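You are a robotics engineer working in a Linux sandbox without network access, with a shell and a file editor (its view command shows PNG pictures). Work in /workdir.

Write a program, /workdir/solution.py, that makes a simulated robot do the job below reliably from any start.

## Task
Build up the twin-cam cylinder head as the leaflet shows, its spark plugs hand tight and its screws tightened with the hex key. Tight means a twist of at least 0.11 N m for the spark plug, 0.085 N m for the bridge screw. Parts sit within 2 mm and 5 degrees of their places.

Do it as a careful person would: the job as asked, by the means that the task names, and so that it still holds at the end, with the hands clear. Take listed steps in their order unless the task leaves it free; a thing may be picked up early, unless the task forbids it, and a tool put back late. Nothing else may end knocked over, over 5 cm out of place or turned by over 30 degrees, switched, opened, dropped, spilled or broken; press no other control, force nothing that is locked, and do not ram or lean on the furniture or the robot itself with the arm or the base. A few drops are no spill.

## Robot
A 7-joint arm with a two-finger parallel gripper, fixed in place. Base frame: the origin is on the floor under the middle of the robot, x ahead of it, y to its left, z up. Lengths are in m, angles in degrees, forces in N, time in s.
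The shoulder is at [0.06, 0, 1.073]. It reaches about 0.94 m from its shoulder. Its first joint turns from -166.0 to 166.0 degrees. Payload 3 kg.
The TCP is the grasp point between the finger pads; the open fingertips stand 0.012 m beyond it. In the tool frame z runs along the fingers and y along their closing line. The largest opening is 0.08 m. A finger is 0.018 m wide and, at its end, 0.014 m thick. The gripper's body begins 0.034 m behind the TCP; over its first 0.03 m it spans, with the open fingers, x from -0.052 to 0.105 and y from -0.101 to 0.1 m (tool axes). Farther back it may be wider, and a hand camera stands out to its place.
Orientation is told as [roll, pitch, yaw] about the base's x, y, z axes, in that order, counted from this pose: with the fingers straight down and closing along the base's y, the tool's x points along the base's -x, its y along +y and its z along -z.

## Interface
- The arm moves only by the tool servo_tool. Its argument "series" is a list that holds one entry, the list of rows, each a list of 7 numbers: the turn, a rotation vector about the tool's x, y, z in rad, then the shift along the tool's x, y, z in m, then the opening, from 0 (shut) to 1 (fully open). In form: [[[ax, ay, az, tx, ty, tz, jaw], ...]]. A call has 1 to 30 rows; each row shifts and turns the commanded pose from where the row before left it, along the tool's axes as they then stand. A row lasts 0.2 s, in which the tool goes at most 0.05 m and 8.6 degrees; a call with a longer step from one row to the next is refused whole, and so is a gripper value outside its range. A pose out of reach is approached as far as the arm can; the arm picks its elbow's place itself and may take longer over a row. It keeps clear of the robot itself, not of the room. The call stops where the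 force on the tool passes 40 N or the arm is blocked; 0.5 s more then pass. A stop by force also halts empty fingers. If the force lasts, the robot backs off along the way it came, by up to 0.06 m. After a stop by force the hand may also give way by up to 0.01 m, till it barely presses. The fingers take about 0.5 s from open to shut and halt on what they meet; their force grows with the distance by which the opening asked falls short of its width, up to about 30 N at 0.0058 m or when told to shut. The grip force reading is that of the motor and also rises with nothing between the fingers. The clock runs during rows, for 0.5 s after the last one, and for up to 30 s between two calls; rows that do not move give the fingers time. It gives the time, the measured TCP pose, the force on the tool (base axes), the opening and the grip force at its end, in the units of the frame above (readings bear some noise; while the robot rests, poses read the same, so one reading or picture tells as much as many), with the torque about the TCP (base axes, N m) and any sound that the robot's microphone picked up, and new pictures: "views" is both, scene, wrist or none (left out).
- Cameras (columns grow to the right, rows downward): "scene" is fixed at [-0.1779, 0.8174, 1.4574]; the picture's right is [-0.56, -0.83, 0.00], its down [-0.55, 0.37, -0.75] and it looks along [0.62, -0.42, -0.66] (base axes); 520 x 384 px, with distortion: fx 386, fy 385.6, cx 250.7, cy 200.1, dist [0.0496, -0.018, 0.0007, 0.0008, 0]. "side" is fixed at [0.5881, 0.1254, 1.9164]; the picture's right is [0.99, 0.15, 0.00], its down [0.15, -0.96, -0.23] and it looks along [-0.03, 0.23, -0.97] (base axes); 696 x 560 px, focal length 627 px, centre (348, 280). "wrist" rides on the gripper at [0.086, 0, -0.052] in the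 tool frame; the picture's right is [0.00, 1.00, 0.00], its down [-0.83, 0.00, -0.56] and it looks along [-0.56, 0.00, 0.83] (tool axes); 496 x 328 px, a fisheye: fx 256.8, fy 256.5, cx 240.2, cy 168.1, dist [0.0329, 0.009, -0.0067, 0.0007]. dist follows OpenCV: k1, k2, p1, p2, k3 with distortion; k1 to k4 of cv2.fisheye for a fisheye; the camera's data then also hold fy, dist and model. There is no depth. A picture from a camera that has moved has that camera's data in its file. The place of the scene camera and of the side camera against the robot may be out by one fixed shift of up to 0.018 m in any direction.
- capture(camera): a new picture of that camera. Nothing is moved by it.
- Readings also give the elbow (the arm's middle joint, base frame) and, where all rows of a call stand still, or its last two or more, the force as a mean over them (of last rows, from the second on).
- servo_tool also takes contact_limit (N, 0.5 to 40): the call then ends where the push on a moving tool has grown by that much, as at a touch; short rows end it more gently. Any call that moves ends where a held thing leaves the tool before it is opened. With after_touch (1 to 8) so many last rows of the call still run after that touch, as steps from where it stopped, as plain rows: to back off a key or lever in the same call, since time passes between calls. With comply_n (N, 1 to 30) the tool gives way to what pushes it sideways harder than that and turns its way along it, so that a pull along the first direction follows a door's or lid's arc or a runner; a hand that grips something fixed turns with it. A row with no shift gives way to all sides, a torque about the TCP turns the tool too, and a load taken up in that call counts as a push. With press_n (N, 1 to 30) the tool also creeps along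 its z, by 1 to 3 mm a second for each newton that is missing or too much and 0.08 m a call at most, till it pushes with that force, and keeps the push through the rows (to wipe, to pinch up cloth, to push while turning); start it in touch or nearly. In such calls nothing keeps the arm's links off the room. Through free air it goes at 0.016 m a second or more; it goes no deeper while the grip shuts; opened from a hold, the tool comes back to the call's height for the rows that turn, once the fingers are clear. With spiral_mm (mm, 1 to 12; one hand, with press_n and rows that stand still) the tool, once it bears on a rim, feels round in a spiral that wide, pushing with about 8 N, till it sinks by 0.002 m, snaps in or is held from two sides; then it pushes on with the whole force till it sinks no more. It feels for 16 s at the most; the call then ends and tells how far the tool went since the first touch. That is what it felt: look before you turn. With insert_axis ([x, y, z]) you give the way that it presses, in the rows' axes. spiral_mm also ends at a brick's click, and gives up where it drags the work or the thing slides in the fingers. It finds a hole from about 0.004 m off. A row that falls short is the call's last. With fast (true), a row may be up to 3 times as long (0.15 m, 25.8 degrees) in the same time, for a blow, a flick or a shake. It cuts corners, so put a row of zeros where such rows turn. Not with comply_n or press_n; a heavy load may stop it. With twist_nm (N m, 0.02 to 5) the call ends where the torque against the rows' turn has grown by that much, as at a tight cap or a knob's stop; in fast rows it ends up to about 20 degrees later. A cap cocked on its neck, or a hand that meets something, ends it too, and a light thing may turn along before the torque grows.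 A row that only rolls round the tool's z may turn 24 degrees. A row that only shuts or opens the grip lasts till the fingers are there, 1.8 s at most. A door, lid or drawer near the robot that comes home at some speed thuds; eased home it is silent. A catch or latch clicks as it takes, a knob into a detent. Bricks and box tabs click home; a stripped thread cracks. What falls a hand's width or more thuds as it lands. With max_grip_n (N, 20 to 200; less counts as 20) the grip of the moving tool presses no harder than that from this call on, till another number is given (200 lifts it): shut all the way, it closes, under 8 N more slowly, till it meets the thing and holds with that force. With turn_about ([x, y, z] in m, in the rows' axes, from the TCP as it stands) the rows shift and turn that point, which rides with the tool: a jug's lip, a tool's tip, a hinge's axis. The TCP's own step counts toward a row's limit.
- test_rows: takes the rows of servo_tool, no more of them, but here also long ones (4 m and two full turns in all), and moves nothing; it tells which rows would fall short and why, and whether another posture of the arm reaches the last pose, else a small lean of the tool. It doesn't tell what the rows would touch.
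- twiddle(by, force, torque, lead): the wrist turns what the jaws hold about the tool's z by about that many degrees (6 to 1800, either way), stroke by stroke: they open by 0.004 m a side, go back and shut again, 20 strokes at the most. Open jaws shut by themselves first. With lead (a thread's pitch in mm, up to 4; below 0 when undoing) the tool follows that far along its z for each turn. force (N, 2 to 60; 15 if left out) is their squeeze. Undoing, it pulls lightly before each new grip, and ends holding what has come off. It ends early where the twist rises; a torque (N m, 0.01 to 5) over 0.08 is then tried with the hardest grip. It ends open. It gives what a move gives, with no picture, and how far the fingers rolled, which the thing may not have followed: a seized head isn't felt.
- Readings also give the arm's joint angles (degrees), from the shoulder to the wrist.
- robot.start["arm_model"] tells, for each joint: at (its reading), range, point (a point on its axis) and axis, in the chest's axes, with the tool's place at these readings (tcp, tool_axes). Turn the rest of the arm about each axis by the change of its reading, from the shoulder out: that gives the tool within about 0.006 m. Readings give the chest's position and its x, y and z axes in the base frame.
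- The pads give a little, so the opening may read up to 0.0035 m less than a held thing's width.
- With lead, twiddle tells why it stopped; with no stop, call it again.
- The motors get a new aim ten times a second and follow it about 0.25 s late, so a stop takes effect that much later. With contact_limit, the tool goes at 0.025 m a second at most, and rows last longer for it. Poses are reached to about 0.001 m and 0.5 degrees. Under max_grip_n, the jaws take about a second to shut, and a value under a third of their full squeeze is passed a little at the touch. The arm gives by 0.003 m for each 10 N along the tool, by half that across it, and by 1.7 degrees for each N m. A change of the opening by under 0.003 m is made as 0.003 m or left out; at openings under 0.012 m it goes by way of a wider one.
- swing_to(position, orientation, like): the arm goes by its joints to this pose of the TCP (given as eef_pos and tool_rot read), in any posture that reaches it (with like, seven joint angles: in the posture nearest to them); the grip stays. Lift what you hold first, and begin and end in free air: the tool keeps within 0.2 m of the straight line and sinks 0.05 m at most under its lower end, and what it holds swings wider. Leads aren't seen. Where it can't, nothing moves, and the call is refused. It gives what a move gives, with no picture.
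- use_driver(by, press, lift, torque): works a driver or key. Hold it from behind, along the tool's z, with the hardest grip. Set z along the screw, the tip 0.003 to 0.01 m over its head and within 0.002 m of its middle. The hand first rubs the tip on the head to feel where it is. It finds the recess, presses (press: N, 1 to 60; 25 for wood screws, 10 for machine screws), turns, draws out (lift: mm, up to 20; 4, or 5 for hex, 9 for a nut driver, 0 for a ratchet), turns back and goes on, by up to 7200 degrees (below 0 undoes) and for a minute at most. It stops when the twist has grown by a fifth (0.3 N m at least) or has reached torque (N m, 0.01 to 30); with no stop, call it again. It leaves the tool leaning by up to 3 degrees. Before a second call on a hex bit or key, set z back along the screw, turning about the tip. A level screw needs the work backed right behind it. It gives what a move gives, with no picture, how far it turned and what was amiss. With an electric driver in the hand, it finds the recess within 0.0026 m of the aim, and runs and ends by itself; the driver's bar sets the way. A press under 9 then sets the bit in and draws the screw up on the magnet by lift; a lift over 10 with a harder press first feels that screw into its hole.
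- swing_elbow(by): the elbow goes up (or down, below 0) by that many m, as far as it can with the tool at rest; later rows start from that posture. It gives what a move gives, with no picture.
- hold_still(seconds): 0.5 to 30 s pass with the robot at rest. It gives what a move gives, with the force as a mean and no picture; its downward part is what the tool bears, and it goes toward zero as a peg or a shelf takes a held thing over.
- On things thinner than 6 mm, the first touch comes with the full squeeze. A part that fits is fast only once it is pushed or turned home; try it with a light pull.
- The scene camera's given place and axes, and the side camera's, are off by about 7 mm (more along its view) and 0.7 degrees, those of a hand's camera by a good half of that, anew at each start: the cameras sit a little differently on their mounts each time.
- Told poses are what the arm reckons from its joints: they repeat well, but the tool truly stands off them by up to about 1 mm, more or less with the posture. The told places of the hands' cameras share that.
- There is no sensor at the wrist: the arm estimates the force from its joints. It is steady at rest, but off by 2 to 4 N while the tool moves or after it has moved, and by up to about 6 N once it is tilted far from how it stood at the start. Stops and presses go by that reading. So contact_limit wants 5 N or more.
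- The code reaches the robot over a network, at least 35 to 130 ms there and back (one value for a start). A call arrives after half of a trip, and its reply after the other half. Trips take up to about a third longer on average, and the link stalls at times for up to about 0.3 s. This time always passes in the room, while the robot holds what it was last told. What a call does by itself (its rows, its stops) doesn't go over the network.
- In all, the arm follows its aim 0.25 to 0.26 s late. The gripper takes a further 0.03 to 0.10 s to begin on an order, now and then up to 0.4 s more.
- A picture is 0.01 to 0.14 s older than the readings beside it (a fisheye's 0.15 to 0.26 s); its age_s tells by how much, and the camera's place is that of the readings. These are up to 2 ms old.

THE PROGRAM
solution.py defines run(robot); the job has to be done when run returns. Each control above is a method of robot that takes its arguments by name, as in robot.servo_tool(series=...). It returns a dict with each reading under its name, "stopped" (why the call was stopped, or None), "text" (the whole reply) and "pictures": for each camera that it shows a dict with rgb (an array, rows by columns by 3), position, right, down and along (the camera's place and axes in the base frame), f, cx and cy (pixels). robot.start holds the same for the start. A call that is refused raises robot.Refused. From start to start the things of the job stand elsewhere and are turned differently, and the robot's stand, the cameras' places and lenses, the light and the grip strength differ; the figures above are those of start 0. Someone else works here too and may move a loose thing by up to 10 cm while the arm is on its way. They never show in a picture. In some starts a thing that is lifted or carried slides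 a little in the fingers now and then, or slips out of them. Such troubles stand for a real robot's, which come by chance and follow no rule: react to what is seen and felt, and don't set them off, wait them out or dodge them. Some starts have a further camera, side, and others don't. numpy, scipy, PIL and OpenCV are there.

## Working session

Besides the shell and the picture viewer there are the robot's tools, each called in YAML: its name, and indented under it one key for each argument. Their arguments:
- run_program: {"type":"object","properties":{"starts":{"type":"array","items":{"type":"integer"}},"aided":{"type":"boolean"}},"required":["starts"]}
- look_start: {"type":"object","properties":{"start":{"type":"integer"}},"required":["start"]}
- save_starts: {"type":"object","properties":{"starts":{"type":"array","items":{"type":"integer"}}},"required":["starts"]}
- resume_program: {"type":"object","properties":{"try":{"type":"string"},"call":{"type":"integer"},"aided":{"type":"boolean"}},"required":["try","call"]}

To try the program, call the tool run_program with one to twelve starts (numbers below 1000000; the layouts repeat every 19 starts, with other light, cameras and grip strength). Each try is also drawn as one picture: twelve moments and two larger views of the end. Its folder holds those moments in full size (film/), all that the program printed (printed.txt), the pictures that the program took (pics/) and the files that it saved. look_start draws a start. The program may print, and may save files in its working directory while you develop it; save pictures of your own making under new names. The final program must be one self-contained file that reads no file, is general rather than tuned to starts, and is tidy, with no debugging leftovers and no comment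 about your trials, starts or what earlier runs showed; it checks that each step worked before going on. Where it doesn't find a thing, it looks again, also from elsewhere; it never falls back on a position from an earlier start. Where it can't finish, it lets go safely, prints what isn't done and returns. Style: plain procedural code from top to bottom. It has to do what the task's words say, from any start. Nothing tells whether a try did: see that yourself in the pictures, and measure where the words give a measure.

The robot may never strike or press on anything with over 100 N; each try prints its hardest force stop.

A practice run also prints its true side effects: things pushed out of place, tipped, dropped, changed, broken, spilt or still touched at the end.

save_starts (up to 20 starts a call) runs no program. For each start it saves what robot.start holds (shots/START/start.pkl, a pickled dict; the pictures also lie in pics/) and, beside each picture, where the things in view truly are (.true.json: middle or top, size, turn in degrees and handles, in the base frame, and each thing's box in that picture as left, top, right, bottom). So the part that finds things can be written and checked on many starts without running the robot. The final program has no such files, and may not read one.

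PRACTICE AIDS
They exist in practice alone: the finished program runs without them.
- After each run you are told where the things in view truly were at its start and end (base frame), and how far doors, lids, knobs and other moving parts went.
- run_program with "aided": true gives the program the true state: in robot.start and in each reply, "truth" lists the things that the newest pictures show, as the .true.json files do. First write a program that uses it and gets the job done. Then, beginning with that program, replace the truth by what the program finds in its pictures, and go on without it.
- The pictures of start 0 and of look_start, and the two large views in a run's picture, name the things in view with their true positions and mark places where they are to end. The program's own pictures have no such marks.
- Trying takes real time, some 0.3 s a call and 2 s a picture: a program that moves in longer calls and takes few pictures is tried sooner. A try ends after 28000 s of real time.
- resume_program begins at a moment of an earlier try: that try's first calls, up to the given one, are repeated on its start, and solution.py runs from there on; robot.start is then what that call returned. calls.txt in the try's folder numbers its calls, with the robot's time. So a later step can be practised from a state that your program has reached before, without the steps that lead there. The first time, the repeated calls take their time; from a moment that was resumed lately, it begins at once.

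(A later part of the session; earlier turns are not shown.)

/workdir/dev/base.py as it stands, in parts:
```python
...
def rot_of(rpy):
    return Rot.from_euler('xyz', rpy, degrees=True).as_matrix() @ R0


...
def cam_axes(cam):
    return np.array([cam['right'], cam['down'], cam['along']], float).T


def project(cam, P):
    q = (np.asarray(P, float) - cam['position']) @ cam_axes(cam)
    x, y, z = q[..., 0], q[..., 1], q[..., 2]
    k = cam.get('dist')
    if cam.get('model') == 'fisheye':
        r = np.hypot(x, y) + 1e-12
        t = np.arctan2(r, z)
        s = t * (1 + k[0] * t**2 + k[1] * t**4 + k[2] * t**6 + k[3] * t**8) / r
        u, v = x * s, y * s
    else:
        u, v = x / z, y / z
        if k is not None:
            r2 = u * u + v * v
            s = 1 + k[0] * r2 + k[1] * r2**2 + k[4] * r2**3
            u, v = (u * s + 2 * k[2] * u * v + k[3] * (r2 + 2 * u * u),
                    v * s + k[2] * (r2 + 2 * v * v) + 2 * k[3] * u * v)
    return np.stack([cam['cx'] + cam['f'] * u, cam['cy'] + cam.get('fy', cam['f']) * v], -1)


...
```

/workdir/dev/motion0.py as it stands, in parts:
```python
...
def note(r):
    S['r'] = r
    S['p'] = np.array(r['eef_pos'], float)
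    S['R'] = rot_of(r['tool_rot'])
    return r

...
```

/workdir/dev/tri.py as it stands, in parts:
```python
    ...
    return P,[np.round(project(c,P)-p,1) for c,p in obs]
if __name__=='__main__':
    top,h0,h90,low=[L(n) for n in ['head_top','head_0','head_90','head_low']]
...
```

View /tmp/a.png

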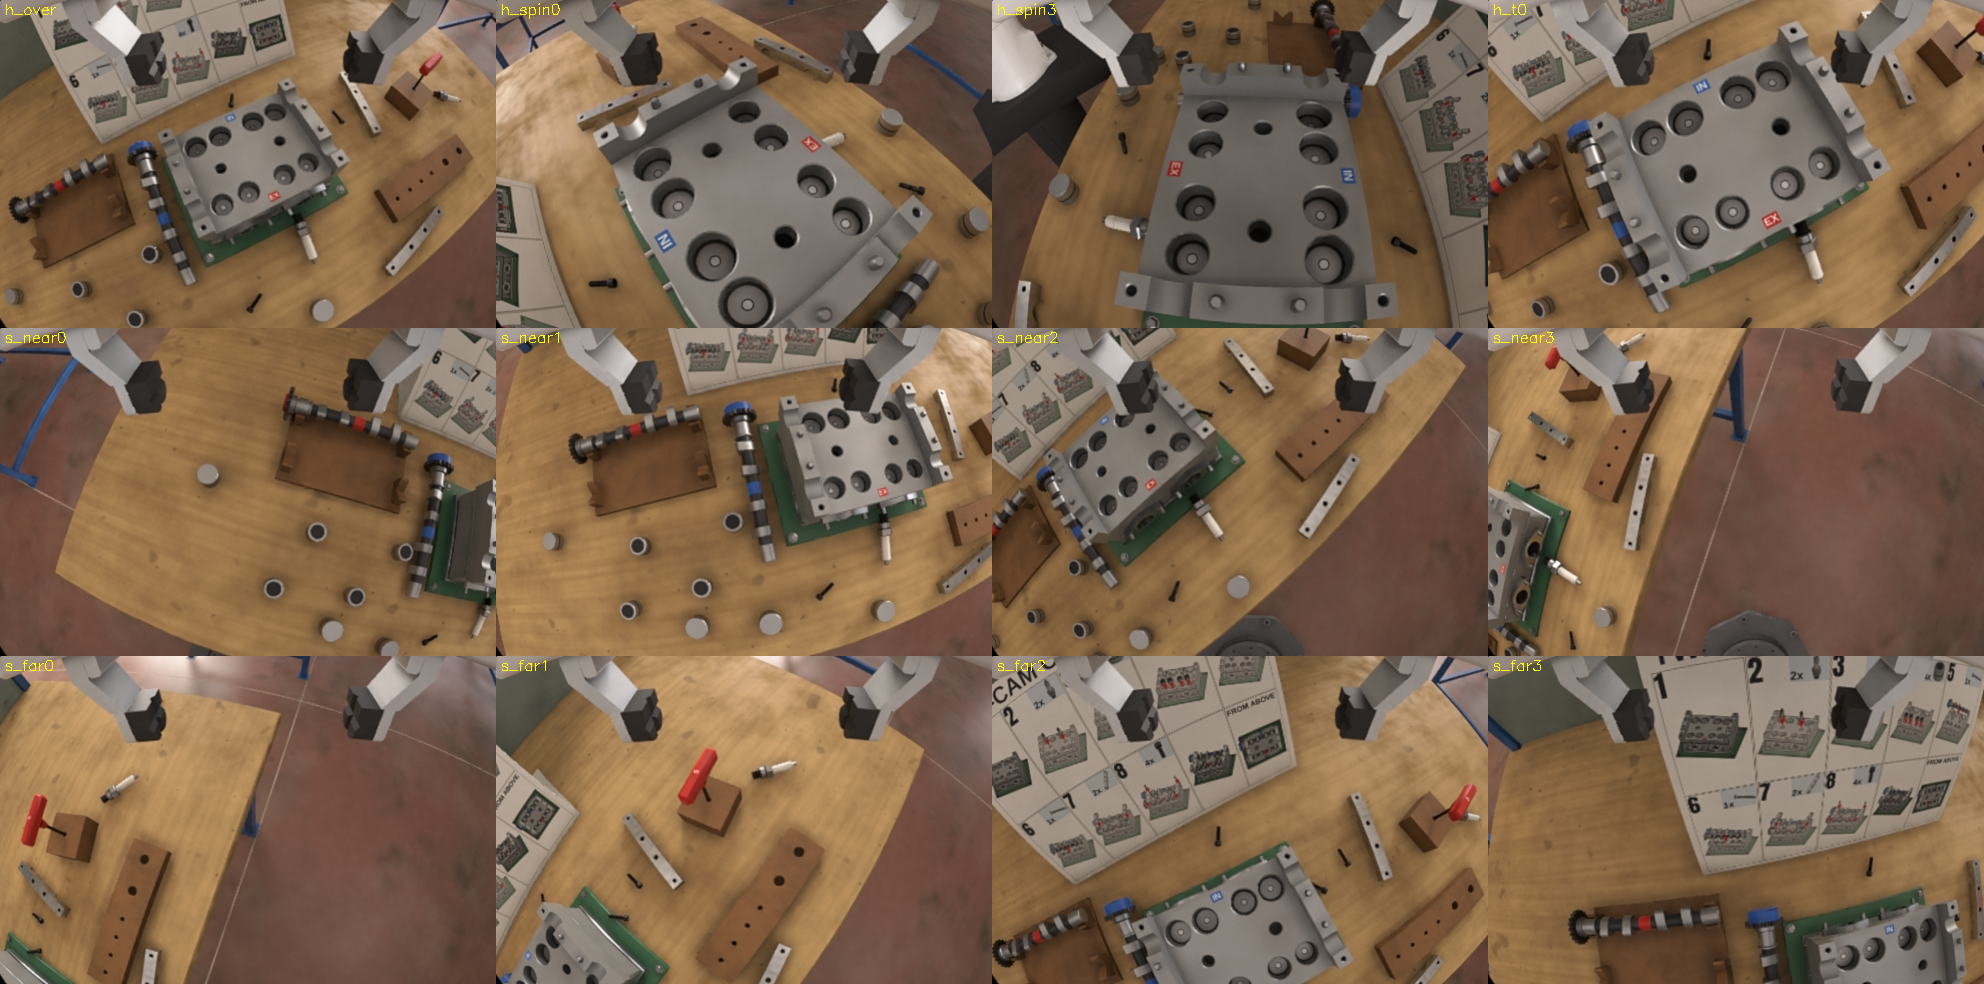

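```bash
cd /workdir/dev && cat > v0.py <<'EOF'
from base import *
import pickle, glob
from scipy.optimize import least_squares
from scipy.ndimage import map_coordinates, gaussian_filter1d

def rz(a): return Rot.from_euler('z', a, degrees=True).as_matrix()

def ortho(cam, centre, yaw, half, res):
    xs = np.arange(-half[0], half[0] + res / 2, res); ys = np.arange(half[1], -half[1] - res / 2, -res)
    X, Y = np.meshgrid(xs, ys)
    P = np.stack([X, Y, 0 * X], -1) @ rz(yaw).T + centre
    px = project(cam, P).astype(np.float32)
    return cv2.remap(cam['rgb'], px[..., 0], px[..., 1], cv2.INTER_LINEAR), P

def find_head(cam, guess):
    res = 0.002
    best = (-1,)
    xs = np.arange(-0.074, 0.0741, res); X, Y = np.meshgrid(xs, -xs[5:-5])
    T = np.ones(X.shape, np.float32)
    for x in (-0.058, -0.024, 0.024, 0.058):
        T[np.hypot(X - x, Y - 0.042) < 0.0155] = 0.5; T[np.hypot(X - x, Y + 0.042) < 0.0135] = 0.5
    for x in (-0.041, 0.041): T[np.hypot(X - x, Y) < 0.007] = 0.1
    T = cv2.GaussianBlur(T, (0, 0), 1)
    az = np.degrees(np.arctan2(guess[1], guess[0] - 0.06))
    for yaw in az - 90 + np.arange(-88, 90, 2.0):
        im, P = ortho(cam, guess, yaw, (0.18, 0.18), res)
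        sc = cv2.matchTemplate(im.min(2).astype(np.float32), T, cv2.TM_CCOEFF_NORMED)
        i, j = np.unravel_index(sc.argmax(), sc.shape)
        if sc[i, j] > best[0]: best = (sc[i, j], P[i + T.shape[0] // 2, j + T.shape[1] // 2], yaw)
    return best

def remount(cam, x):
    A = cam_axes(cam); B = A @ Rot.from_rotvec(x[3:6]).as_matrix()
    return dict(cam, position=cam['position'] + A @ x[:3], right=B[:, 0], down=B[:, 1], along=B[:, 2])

def circles(g):
    C = []
    for x in (-g[0], -g[1], g[1], g[0]):
        C += [(x, g[2], 0, g[3]), (x, -g[2], 0, g[4])]
    C += [(s * g[5], 0, 0, g[6]) for s in (-1, 1)]
    C += [(s * g[7], t * g[8], g[9], g[10]) for s in (-1, 1) for t in (-1, 1)]
    return np.array(C)
G0 = np.array([0.058, 0.024, 0.042, 0.016, 0.014, 0.041, 0.0072, 0.086, 0.063, 0.023, 0.0033])
ANG = np.linspace(0, 2 * np.pi, 24, endpoint=False)
U = np.stack([np.cos(ANG), np.sin(ANG), 0 * ANG], -1)
def pts(g, h, dr=0):
    C = circles(g)
    return (C[:, None, :3] + (C[:, None, 3:] + dr) * U).reshape(-1, 3) @ rz(h[3]).T + h[:3]

def edges(cam, p, n, reach):
    g = cam['rgb'].astype(np.float32).mean(2)
    s = np.arange(-reach - 1.5, reach + 1.51, 0.25)
    q = p[:, None] + s[None, :, None] * n[:, None]
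    v = map_coordinates(g, [q[..., 1], q[..., 0]], order=1, mode='nearest')
    d = gaussian_filter1d(v, 2.5, axis=1, order=1)[:, 5:-5] * 4; s = s[5:-5]
    k = (d * np.exp(-0.5 * (s / (1.5 * reach))**2))[:, 1:-1].argmax(1) + 1; i = np.arange(len(p))
    a, b, c = d[i, k - 1], d[i, k], d[i, k + 1]
    off = s[k] + 0.25 * np.clip(0.5 * (a - c) / np.minimum(a - 2 * b + c, -1e-6), -1, 1)
    ok = (b > 3) & (b >= a) & (b >= c) & (p[:, 0] > 4) & (p[:, 0] < 491) & (p[:, 1] > 4) & (p[:, 1] < 323) & ((p[:, 1] < 228) | (abs(p[:, 0] - 240) < 70))
    return p + off[:, None] * n, ok

def measure(cam, g, h, reach):
    p = project(cam, pts(g, h)).reshape(-1, 24, 2)
    t = np.roll(p, -1, 1) - np.roll(p, 1, 1)
    n = np.stack([t[..., 1], -t[..., 0]], -1); n /= np.linalg.norm(n, axis=-1, keepdims=True)
    n *= np.sign(((p - p.mean(1, keepdims=True)) * n).sum(-1, keepdims=True))
    n = n.reshape(-1, 2)
    q, ok = edges(cam, p.reshape(-1, 2), n, reach)
    return q, n, ok

def fit_view(cam, g, h):
    x = np.zeros(6)
    best = None
    # coarse shift search
    gimg = cv2.GaussianBlur(cam['rgb'].astype(np.float32).mean(2), (0, 0), 1.5)
    pi, po = project(cam, pts(g, h, -0.002))[:240], project(cam, pts(g, h, 0.002))[:240]
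    sh = np.mgrid[-22:23, -22:23].reshape(2, -1).T
    val = lambda p: map_coordinates(gimg, [p[None, :, 1] + sh[:, 1:], p[None, :, 0] + sh[:, :1]], order=1, mode='nearest')
    s = sh[np.clip(val(po) - val(pi), -30, 30).sum(1).argmax()]
    dist = np.linalg.norm(h[:3] - cam['position'])
    x[:2] = -s / cam['f'] * dist
    for reach in (5, 3, 2, 2):
        q, n, ok = measure(remount(cam, x), g, h, reach)
        P = pts(g, h)
        x = least_squares(lambda x: ((project(remount(cam, x), P) - q) * n).sum(1)[ok], x, loss='cauchy', f_scale=reach / 4, x_scale=1e-3).x
    return x, q, n, ok

if __name__ == '__main__':
  np.set_printoptions(suppress=True, linewidth=170)
  for s, guess in [(2, [0.653, -0.157]), (0, [0.611, 0.443]), (4, [0.604, 0.175]), (8, [0.465, 0.514])]:
    cams = [pickle.load(open(f, 'rb')) for f in sorted(glob.glob(f'../runs/005_start{s}/h_*.pkl'))]
    sc, c, yaw = find_head(cams[0], np.array([*guess, 0.82]))
    h = np.array([*c, yaw]); print(s, sc, h)
    M = [fit_view(c, G0, h) for c in cams]
    N = len(cams)
    def res(z):
        P = pts(z[:11], h); return np.concatenate([((project(remount(c, z[11 + 6 * i:17 + 6 * i]), P) - M[i][1]) * M[i][2]).sum(1)[M[i][3]] for i, c in enumerate(cams)] + [[(z[0] - 0.058) * 1e6]])
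    r = least_squares(res, np.concatenate([G0] + [m[0] for m in M]), loss='cauchy', f_scale=0.4, x_scale=1e-3)
    print(' geom', np.round(r.x[:11] * 1000, 2), 'mad', np.median(abs(r.fun)))
    g = r.x[:11]
    def res2(z):
        P = pts(g * z[10], z[6:10]); return np.concatenate([((project(remount(c, z[:6]), P) - M[i][1]) * M[i][2]).sum(1)[M[i][3]] for i, c in enumerate(cams)])
    r = least_squares(res2, np.concatenate([np.zeros(6), h, [1]]), loss='cauchy', f_scale=1, x_scale=[1e-3] * 9 + [0.1, 1e-3])
    z = r.x; print(' mount', np.round(z[:3] * 1000, 2), np.round(np.degrees(z[3:6]), 2), 'head', np.round(z[6:10], 4), 'scale', round(z[10], 4), 'mad', np.median(abs(r.fun)))
    out = []
    for i, c in enumerate(cams):
        cc = remount(c, z[:6])
        rr = least_squares(lambda h: ((project(cc, pts(g * z[10], h)) - M[i][1]) * M[i][2]).sum(1)[M[i][3]], z[6:10], loss='cauchy', f_scale=0.4, x_scale=[1e-3] * 3 + [0.1])
        print('  ', np.round((rr.x - z[6:10]) * [1000, 1000, 1000, 1], 2), round(np.median(abs(rr.fun)), 2), M[i][3].sum())
        im = cv2.resize(c['rgb'][:, :, ::-1], None, fx=4, fy=4, interpolation=cv2.INTER_CUBIC)
        for p in project(cc, pts(g * z[10], rr.x)): cv2.circle(im, tuple(np.round(p * 4 + 1.5).astype(int)), 1, (0, 255, 0), -1)
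        if i == 2: cv2.imwrite(f'/tmp/fit{s}.png', im)
EOF
time python3 v0.py
```

```text
2 0.82952803 [  0.66087573  -0.15083778   0.82       -88.82913563]
 geom [58.   23.94 42.2  15.17 13.21 41.12  7.05 86.2  62.79 22.67  2.86] mad 0.19811774621737688
 mount [-0.29  0.13 -5.32] [-0.03  0.08  0.53] head [  0.66    -0.1505   0.8205 -89.9687] scale 1.0182 mad 0.23349919345428127
   [-0.3   0.05  0.19 -0.02] 0.18 253
   [-0.01  0.02 -0.11 -0.05] 0.22 189
   [ 0.05 -0.04 -0.29  0.08] 0.24 191
   [ 0.02 -0.12  0.15 -0.05] 0.22 207
   [-0.18  0.05 -0.27  0.03] 0.26 182
   [ 0.04  0.06 -0.02  0.02] 0.22 189
   [ 0.28  0.03 -0.04 -0.  ] 0.22 226
   [-0.07 -0.21  0.27 -0.09] 0.34 203
   [-0.18  0.12  0.07  0.04] 0.17 205
   [-0.2  -0.03  0.19  0.01] 0.18 220
0 0.85178995 [  0.64489131   0.4287389    0.82       -45.200971  ]
 geom [58.   23.97 42.24 14.95 13.14 41.05  6.96 86.01 62.92 22.77  2.67] mad 0.18712707565470077
 mount [0.   2.1  5.28] [-0.19  0.13  0.19] head [  0.6446   0.431    0.8222 -45.0463] scale 1.0149 mad 0.2789453213139896
   [ 0.11 -0.03 -0.06  0.03] 0.15 160
   [0.04 0.41 0.93 0.12] 0.22 101
   [-0.13 -0.07  0.54  0.03] 0.19 126
   [ 0.04  0.01 -0.05 -0.19] 0.24 110
   [0.04 0.41 0.06 0.12] 0.16 84
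   [-0.13 -0.84 -1.07  0.05] 0.21 61
   [-0.49 -0.04 -0.67  0.1 ] 0.27 110
   [ 0.31 -0.33 -0.46  0.32] 0.25 133
   [ 0.41  0.01 -0.33  0.07] 0.14 129
   [-0.04  0.16  0.03  0.07] 0.19 113
4 0.8564837 [  0.61096758   0.18217306   0.82       -44.16747492]
 geom [58.   23.94 42.18 15.02 13.13 41.07  7.01 86.15 62.72 22.71  2.82] mad 0.18645455734802163
 mount [-1.38 -1.03 -3.63] [-0.25  0.71  0.22] head [  0.6086   0.184    0.8217 -45.0118] scale 1.0194 mad 0.22863807036859826
   [ 0.07  0.11 -0.04 -0.01] 0.14 215
   [-0.08  0.15 -0.08 -0.01] 0.2 163
   [-0.06  0.06 -0.09  0.01] 0.21 163
   [-0.08 -0.13  0.2  -0.03] 0.24 167
   [-0.14 -0.03 -0.2   0.02] 0.18 164
   [-0.03 -0.08  0.02  0.08] 0.26 152
   [ 0.    0.18 -0.18 -0.  ] 0.21 189
   [ 0.3  -0.46 -0.01  0.03] 0.32 186
   [0.07 0.01 0.06 0.02] 0.2 173
   [ 0.01 -0.3   0.33 -0.06] 0.18 210
8 0.7109837 [  0.46741327   0.54514765   0.82       -44.23590927]
 geom [58.   24.01 42.19 15.34 13.37 41.32  6.99 86.53 63.05 22.84  2.65] mad 0.19008917334410735
 mount [-2.8  -3.62  5.97] [ 0.06 -0.02  0.18] head [  0.4657   0.5378   0.8208 -44.9312] scale 1.0134 mad 0.2791471541728173
   [-0.26 -0.28  0.6   0.02] 0.14 189
   [ 0.1  -0.13 -0.17  0.04] 0.27 105
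   [ 0.83  0.39 -0.84  0.12] 0.22 91
   [-0.4   1.19 -0.36  0.12] 0.23 86
   [ 0.13 -0.08  0.48 -0.01] 0.22 128
   [ 0.12  0.11 -0.04  0.01] 0.19 113
   [ 0.01 -0.15  0.43  0.01] 0.25 122
   [ 0.99  1.64 -1.21 -0.15] 0.27 116
   [ 0.23 -0.03 -0.39 -0.2 ] 0.18 140
   [-0.05  0.39 -0.34 -0.03] 0.24 120
real	0m8.093s
user	0m10.962s
sys	0m0.328s
```

```bash
cd /workdir/dev && python3 -c "
import cv2,numpy as np
a=cv2.imread('/tmp/fit2.png')[100:1000,400:1400];b=cv2.imread('/tmp/fit8.png')[100:1000,400:1400]
cv2.imwrite('/tmp/a.png',np.hstack([a,b]))"
```

```text
(no output)
```

View /tmp/a.png

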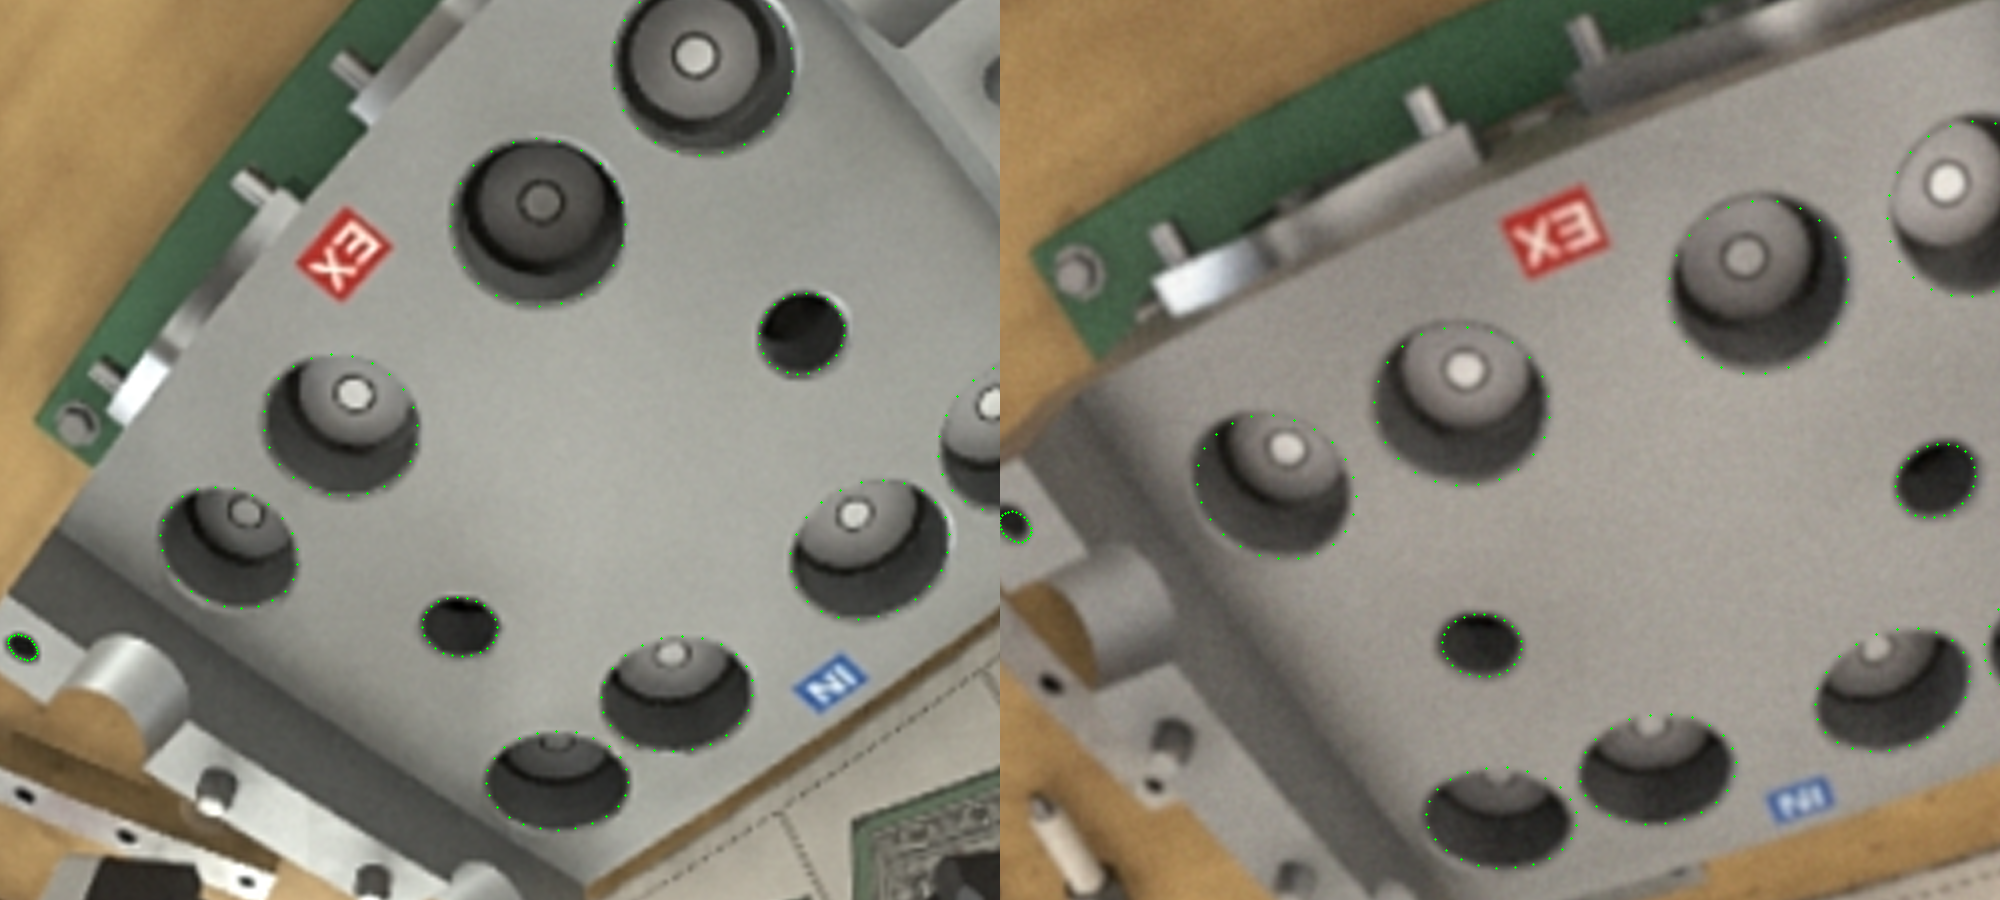

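```bash
cd /workdir/dev && cat > e4.py <<'EOF'

def run(robot):
    note(robot.start)
    out = []
    note(robot.swing_to(position=[0.65, -0.15, 0.95], orientation=[0, 0, 0], like=[0, 20, 0, 110, 0, 50, 0]))
    def step(tag, rows):
        r = robot.servo_tool(series=[rows + [[0, 0, 0, 0, 0, 0, 1]] * 2], views='wrist')
        c = r['pictures']['wrist']
        out.append((tag, np.sum(rows, 0)[:6], r['eef_pos'], r['tool_rot'], c['position'], cam_axes(c), r['joint angles'], r['wrist_force']))
    step('0', [[0, 0, 0, 0, 0, 0, 1]])
    for ax in (3, 4, 5):
        for s in [1] * 10 + [-1] * 10:
            row = [0.0] * 6 + [1]; row[ax] = s * 0.0003
            step(f'a{ax}', [row])
    for s in [1] * 8 + [-1] * 8:
        step('r', [[0, s * np.radians(0.12), 0, 0, 0, 0, 1]])
    for k in range(8):
        step('updown', [[0, 0, 0, 0, 0.0003, -0.005, 1], [0, 0, 0, 0, 0, 0, 1], [0, 0, 0, 0, 0, 0.0025, 1], [0, 0, 0, 0, 0, 0.0025, 1]])
    for k in range(12):
        step('down', [[0, 0, 0, 0, 0, 0.003, 1]])
    pickle.dump(out, open('steps.pkl', 'wb'))
EOF
cat base.py motion0.py e4.py > ../solution.py
```

```text
(no output)
```

run_program:
  starts: [2]

```text
start 2: the program ran to its end; ended at 126 s after 98 calls; force stops 0; side effects: none; picture: runs/006_start2/film.png
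truly, at the start (base frame, m): large tappet middle [0.574, 0.169, 0.752], turned -38.0 degrees; large tappet middle [0.496, 0.015, 0.752], turned 67.0 degrees; large tappet middle [0.548, 0.299, 0.752], turned 24.0 degrees; large tappet middle [0.485, 0.118, 0.752], turned 28.0 degrees; small tappet middle [0.718, 0.321, 0.752], turned -123.0 degrees; small tappet middle [0.463, -0.135, 0.752], turned -45.0 degrees; small tappet middle [0.55, 0.041, 0.752], turned 28.0 degrees; small tappet middle [0.524, -0.124, 0.752], turned 35.0 degrees; inlet camshaft middle [0.677, 0.13, 0.776], turned -102.0 degrees; exhaust camshaft middle [0.754, 0.108, 0.776], turned -102.0 degrees; bearing bridge middle [0.471, -0.232, 0.749], turned 63.0 degrees; bearing bridge middle [0.647, -0.388, 0.749], turned -73.0 degrees; spark plug middle [0.654, -0.633, 0.75], turned -103.0 degrees; spark plug middle [0.706, -0.297, 0.75], turned -107.0 degrees; bridge screw middle [0.601, -0.452, 0.744], turned 108.0 degrees; bridge screw middle [0.442, -0.559, 0.744], turned 105.0 degrees
truly, at the end (base frame, m): large tappet middle [0.574, 0.169, 0.752], turned -38.0 degrees; large tappet middle [0.496, 0.015, 0.752], turned 67.0 degrees; large tappet middle [0.548, 0.299, 0.752], turned 24.0 degrees; large tappet middle [0.485, 0.118, 0.752], turned 28.0 degrees; small tappet middle [0.718, 0.321, 0.752], turned -123.0 degrees; small tappet middle [0.463, -0.135, 0.752], turned -45.0 degrees; small tappet middle [0.55, 0.041, 0.752], turned 28.0 degrees; small tappet middle [0.524, -0.124, 0.752], turned 35.0 degrees; inlet camshaft middle [0.677, 0.13, 0.776], turned -102.0 degrees; exhaust camshaft middle [0.754, 0.108, 0.776], turned -102.0 degrees; bearing bridge middle [0.471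, -0.232, 0.749], turned 63.0 degrees; bearing bridge middle [0.647, -0.388, 0.749], turned -73.0 degrees; spark plug middle [0.654, -0.633, 0.75], turned -103.0 degrees; spark plug middle [0.706, -0.297, 0.75], turned -107.0 degrees; bridge screw middle [0.601, -0.452, 0.744], turned 108.0 degrees; bridge screw middle [0.442, -0.559, 0.744], turned 105.0 degrees
```

```bash
cd /workdir/dev && python3 -c "
from base import *
import pickle
import matplotlib
" 2>&1 | tail -1; python3 -c "
from base import *
import pickle
np.set_printoptions(suppress=True,linewidth=170)
o=pickle.load(open('../runs/006_start2/steps.pkl','rb'))
R=rot_of(o[0][3]); A0=o[0][5]
t=A0.T@(np.array(o[0][2])-o[0][4])
cmd=np.zeros(6)
E=[]
for k,(tag,row,p,rpy,cp,A,j,f) in enumerate(o):
    cmd+=row
    pc=cp+A@t
    a=R.T@(pc-o[0][2])*1000; b=R.T@(np.array(p)-o[0][2])*1000
    E.append([*cmd[3:]*1000,np.degrees(cmd[1]),*a,np.degrees(R.T@Rot.from_matrix(A@A0.T).as_rotvec())[1],*b])
    if tag in('a4','updown','down','r'): print(tag,np.round(E[-1][:4],1),np.round(a,1),round(E[-1][7],2),np.round(b-a,1))
E=np.array(E)
print('x',np.round(E[1:21,4],1));print('z',np.round(E[41:61,6],1))
print('reading noise',np.std(E[:,8:]-E[:,4:7],0))
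"
```

```text
ModuleNotFoundError: No module named 'matplotlib'
a4 [0.  0.3 0.  0. ] [ 0.4  0.2 -0. ] -0.0 [ 0.3 -0.  -0.1]
a4 [0.  0.6 0.  0. ] [0.5 0.2 0. ] -0.0 [ 0.3 -0.  -0.1]
a4 [0.  0.9 0.  0. ] [-0.   1.1  0.3] -0.02 [ 0.2  0.2 -0.3]
a4 [0.  1.2 0.  0. ] [-0.   1.1  0.2] -0.02 [ 0.2  0.2 -0.2]
a4 [0.  1.5 0.  0. ] [-0.   1.1  0.2] -0.02 [ 0.2  0.2 -0.2]
a4 [0.  1.8 0.  0. ] [-0.2  2.4  0.4] -0.01 [ 0.2 -0.1 -0.2]
a4 [0.  2.1 0.  0. ] [-0.2  2.3  0.3] -0.02 [ 0.2 -0.  -0.1]
a4 [0.  2.4 0.  0. ] [-0.2  2.3  0.3] -0.02 [ 0.2 -0.  -0.1]
a4 [0.  2.7 0.  0. ] [-0.2  2.3  0.3] -0.02 [ 0.2 -0.  -0.1]
a4 [0. 3. 0. 0.] [-0.5  3.2  0.1] 0.0 [ 0.1 -0.1  0.3]
a4 [0.  2.7 0.  0. ] [-0.5  3.2  0. ] -0.0 [ 0.1 -0.1  0.3]
a4 [0.  2.4 0.  0. ] [-0.2  2.1  0.1] 0.0 [ 0.   0.4 -0.1]
a4 [0.  2.1 0.  0. ] [-0.3  2.1  0.2] 0.0 [ 0.   0.4 -0.2]
a4 [0.  1.8 0.  0. ] [-0.2  2.1  0.2] 0.0 [ 0.   0.4 -0.2]
a4 [0.  1.5 0.  0. ] [0.1 1.3 0.3] -0.01 [ 0.2  0.1 -0.2]
a4 [0.  1.2 0.  0. ] [0.1 1.3 0.4] -0.0 [ 0.2  0.2 -0.3]
a4 [0.  0.9 0.  0. ] [0.1 1.3 0.4] -0.0 [ 0.2  0.2 -0.3]
a4 [0.  0.6 0.  0. ] [0.1 1.4 0.4] -0.01 [ 0.2  0.1 -0.3]
a4 [0.  0.3 0.  0. ] [0.6 0.4 0.3] -0.0 [ 0.1 -0.  -0.2]
a4 [0. 0. 0. 0.] [0.6 0.4 0.3] 0.0 [ 0.1  0.1 -0.2]
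r [0.  0.  0.  0.1] [0.3 0.4 0.1] 0.48 [0.3 0.3 0.3]
r [0.  0.  0.  0.2] [0.3 0.4 0.1] 0.47 [0.3 0.3 0.3]
r [0.  0.  0.  0.4] [0.3 0.4 0.1] 0.47 [0.3 0.3 0.3]
r [0.  0.  0.  0.5] [0.3 0.4 0.1] 0.47 [0.3 0.3 0.3]
r [0.  0.  0.  0.6] [0.3 0.4 0.1] 0.47 [0.3 0.3 0.3]
r [0.  0.  0.  0.7] [0.2 0.4 0.1] 1.11 [0.2 0.3 0.2]
r [0.  0.  0.  0.8] [0.2 0.4 0.1] 1.11 [0.3 0.3 0.3]
r [0. 0. 0. 1.] [0.2 0.4 0.1] 1.11 [0.3 0.3 0.3]
r [0.  0.  0.  0.8] [0.2 0.4 0.1] 1.11 [0.3 0.3 0.3]
r [0.  0.  0.  0.7] [0.3 0.4 0.1] 1.11 [0.2 0.3 0.3]
r [0.  0.  0.  0.6] [0.2 0.4 0.1] 1.11 [0.3 0.3 0.2]
r [0.  0.  0.  0.5] [-0.2  0.1  0.6] 0.72 [ 0.1  0.1 -0.1]
r [0.  0.  0.  0.4] [-0.1  0.1  0.6] 0.72 [-0.   0.1  0. ]
r [0.  0.  0.  0.2] [-0.1  0.1  0.6] 0.72 [0.1 0.1 0. ]
r [0.  0.  0.  0.1] [0.  0.3 0.3] 0.26 [0.1 0.  0.3]
r [0. 0. 0. 0.] [0.  0.3 0.3] 0.26 [-0.   0.   0.3]
updown [0.  0.3 0.  0. ] [-0.1  0.4 -0.2] 0.26 [0.2 0.  0.2]
updown [0.  0.6 0.  0. ] [0.  0.5 0.1] 0.26 [0.2 0.  0.2]
updown [0.  0.9 0.  0. ] [ 0.   0.8 -0. ] 0.25 [0.4 0.2 0.1]
updown [0.  1.2 0.  0. ] [0.1 0.9 0.1] 0.25 [0.5 0.2 0.1]
updown [0.  1.5 0.  0. ] [ 0.3  1.1 -0.4] 0.25 [0.4 0.1 0.1]
updown [0.  1.8 0.  0. ] [-0.2  2.4 -0.4] 0.27 [0.5 0.  0.3]
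updown [0.  2.1 0.  0. ] [-0.2  2.5 -0.3] 0.27 [ 0.6 -0.1  0.2]
updown [0.  2.4 0.  0. ] [-0.1  2.5 -0.3] 0.27 [0.5 0.  0.3]
down [0.  2.4 3.  0. ] [0.  2.6 3.1] 0.26 [ 0.2  0.1 -0. ]
down [0.  2.4 6.  0. ] [0.1 2.4 5.8] 0.26 [0.3 0.3 0.2]
down [0.  2.4 9.  0. ] [-0.   2.5  8.8] 0.26 [0.2 0.1 0.1]
down [ 0.   2.4 12.   0. ] [ 0.2  2.6 11.8] 0.27 [-0.   0.2 -0. ]
down [ 0.   2.4 15.   0. ] [-0.1  2.8 14.8] 0.27 [ 0.3 -0.1 -0. ]
down [ 0.   2.4 18.   0. ] [ 0.3  2.6 17.9] 0.26 [-0.1  0.3 -0.1]
down [ 0.   2.4 21.   0. ] [ 0.   2.5 20.7] 0.26 [ 0.2  0.2 -0. ]
down [ 0.   2.4 24.   0. ] [ 0.   2.6 23.9] 0.27 [0.2 0.3 0.2]
down [ 0.   2.4 27.   0. ] [ 0.   2.7 27. ] 0.26 [ 0.3  0.2 -0.2]
down [ 0.   2.4 30.   0. ] [ 0.   2.5 29.9] 0.25 [0.3 0.1 0.1]
down [ 0.   2.4 33.   0. ] [-0.1  2.6 32.9] 0.25 [0.3 0.2 0. ]
down [ 0.   2.4 36.   0. ] [ 0.   2.7 35.9] 0.24 [ 0.1  0.1 -0.1]
x [-0.   0.7  0.7  1.4  1.4  1.4  1.4  2.5  2.5  2.5  2.5  2.5  2.5  1.8  1.8  1.5  0.5  0.4  0.5  0.4]
z [0.3 0.3 1.3 1.3 1.3 2.4 2.4 2.4 2.4 3.1 3.1 2.1 2.1 2.1 2.1 1.2 1.2 1.2 0.2 0.2]
reading noise [0.12985973 0.14489301 0.18312943]
```

```bash
cd /workdir/dev && cat > v1.py <<'EOF'
from v0 import *
np.set_printoptions(suppress=True, linewidth=170)
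G = np.array([0.0592, 0.0244, 0.043, 0.0154, 0.0134, 0.042, 0.0072, 0.088, 0.064, 0.0232, 0.0029])
def calib(s, guess):
    cams = [pickle.load(open(f, 'rb')) for f in sorted(glob.glob(f'../runs/005_start{s}/h_*.pkl'))]
    sc, c, yaw = find_head(cams[0], np.array([*guess, 0.82]))
    h = np.array([*c, yaw]); z = np.concatenate([np.zeros(6), h])
    for it in range(3):
        cc = [remount(c, z[:6]) for c in cams]
        M = [fit_view(c, G, z[6:]) for c in cc]
        def res2(z):
            P = pts(G, z[6:10]); return np.concatenate([((project(remount(c, z[:6]), P) - M[i][1]) * M[i][2]).sum(1)[M[i][3]] for i, c in enumerate(cams)])
        r = least_squares(res2, z, loss='cauchy', f_scale=1, x_scale=[1e-3] * 9 + [0.1]); z = r.x
    print(s, ' mount', np.round(z[:3] * 1000, 2), np.round(np.degrees(z[3:6]), 2), 'head', np.round(z[6:10], 4), 'mad', np.median(abs(r.fun)), [int(m[3].sum()) for m in M])
    return z, [remount(c, z[:6]) for c in cams]
if __name__ == '__main__':
    Z = {}
    for s, guess in [(2, [0.653, -0.157]), (0, [0.611, 0.443]), (4, [0.604, 0.175]), (8, [0.465, 0.514])]:
        Z[s], cams = calib(s, guess)
    pickle.dump(Z, open('Z.pkl', 'wb'))
    z = Z[2]
    cams = [remount(pickle.load(open(f, 'rb')), z[:6]) for f in sorted(glob.glob(f'../runs/005_start2/h_*.pkl'))]
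    ims = []
    for dz in (0, 0.023):
        st = np.array([ortho(c, z[6:9] + [0, 0, dz], z[9], (0.125, 0.1), 0.00025)[0] for c in cams[1:]]).astype(float)
        st[st.sum(-1) == 0] = np.nan
        im = np.nan_to_num(np.nanmedian(st, 0)).astype(np.uint8)[:, :, ::-1].copy()
        for k in range(-120, 121, 10):
            cv2.line(im, (500 + 4 * k, 395), (500 + 4 * k, 405), (0, 255, 255)); cv2.line(im, (495, 400 + 4 * k), (505, 400 + 4 * k), (0, 255, 255))
        ims.append(im)
    cv2.imwrite('/tmp/a.png', np.hstack(ims))
EOF
python3 v1.py 2>&1 | grep -v -i warn
```

```text
2  mount [-0.46  0.28 -5.49] [0.04 0.13 0.51] head [  0.66    -0.1504   0.8203 -89.9255] mad 0.22944656773314093 [308, 252, 266, 290, 261, 276, 264, 285, 270, 295]
0  mount [0.38 2.37 4.65] [-0.17  0.04  0.14] head [  0.6446   0.431    0.8225 -44.9808] mad 0.3474478408016112 [230, 213, 249, 197, 185, 205, 217, 191, 231, 214]
4  mount [-1.34 -0.98 -3.73] [-0.21  0.69  0.22] head [  0.6085   0.184    0.8216 -45.0074] mad 0.23674433960829594 [300, 255, 251, 251, 258, 260, 281, 261, 263, 290]
8  mount [-2.8  -3.34  5.94] [ 0.21 -0.02  0.16] head [  0.4657   0.5377   0.8203 -44.9269] mad 0.2681909370862174 [244, 197, 250, 229, 221, 221, 196, 202, 253, 218]
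```

View /tmp/a.png

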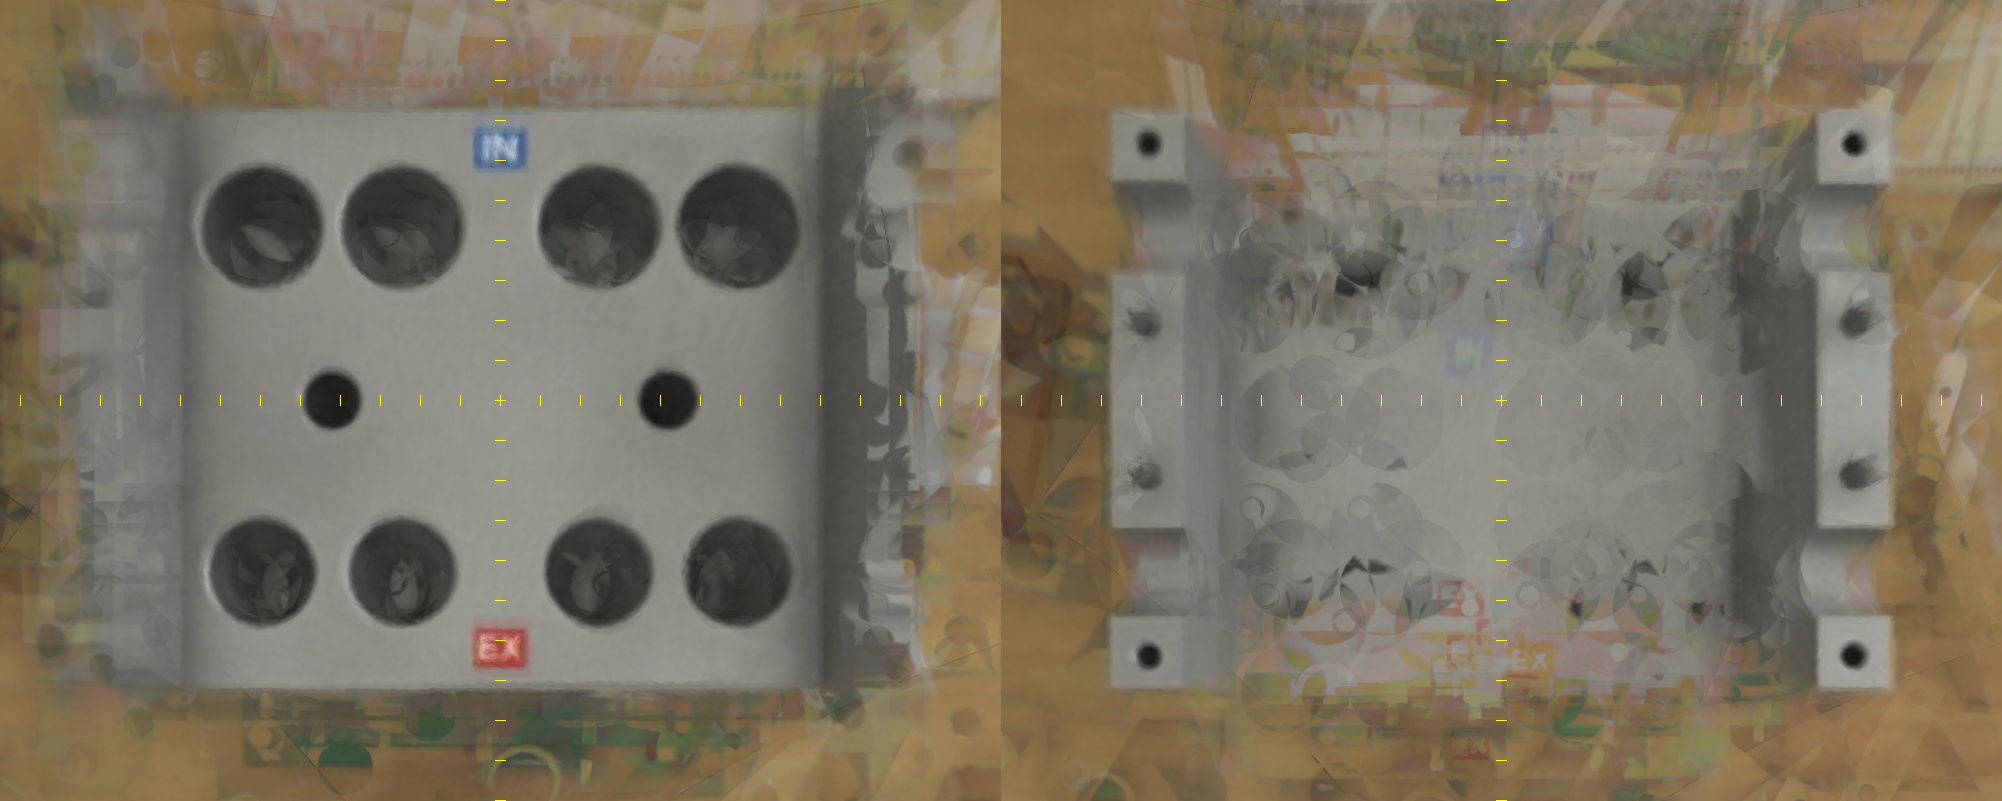

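```bash
cd /workdir/dev && cat > fing.py <<'EOF'
from v0 import *
Z = pickle.load(open('Z.pkl', 'rb'))
ims = []
for s in (2, 4):
    cams = [pickle.load(open(f, 'rb')) for f in sorted(glob.glob(f'../runs/005_start{s}/*.pkl'))]
    im = np.median([c['rgb'] for c in cams], 0).astype(np.uint8)
    c = remount(cams[0], Z[s][:6]); c['rgb'] = im
    # rectify on the plane x = 0.009 of the tool
    ys = np.arange(-0.075, 0.075, 0.000075); zs = np.arange(-0.02, 0.018, 0.000075)
    Y, Zz = np.meshgrid(ys, zs)
    P = np.stack([0 * Y + 0.009, Y, Zz], -1) @ c['R'].T + c['tcp']
    px = project(c, P).astype(np.float32)
    o = cv2.remap(im, px[..., 0], px[..., 1], cv2.INTER_CUBIC)[:, :, ::-1]
    o = (255 * (o / 255.) ** 0.7).astype(np.uint8).copy()
    for y in range(-70, 71, 5):
        for z in range(-15, 16, 5):
            cv2.circle(o, (int((y + 75) / 0.075), int((z + 20) / 0.075)), 3 if z == 0 or abs(y) == 40 else 1, (0, 255, 0), -1)
    ims.append(o)
cv2.imwrite('/tmp/a.png', np.vstack(ims))
EOF
python3 fing.py
```

```text
(no output)
```

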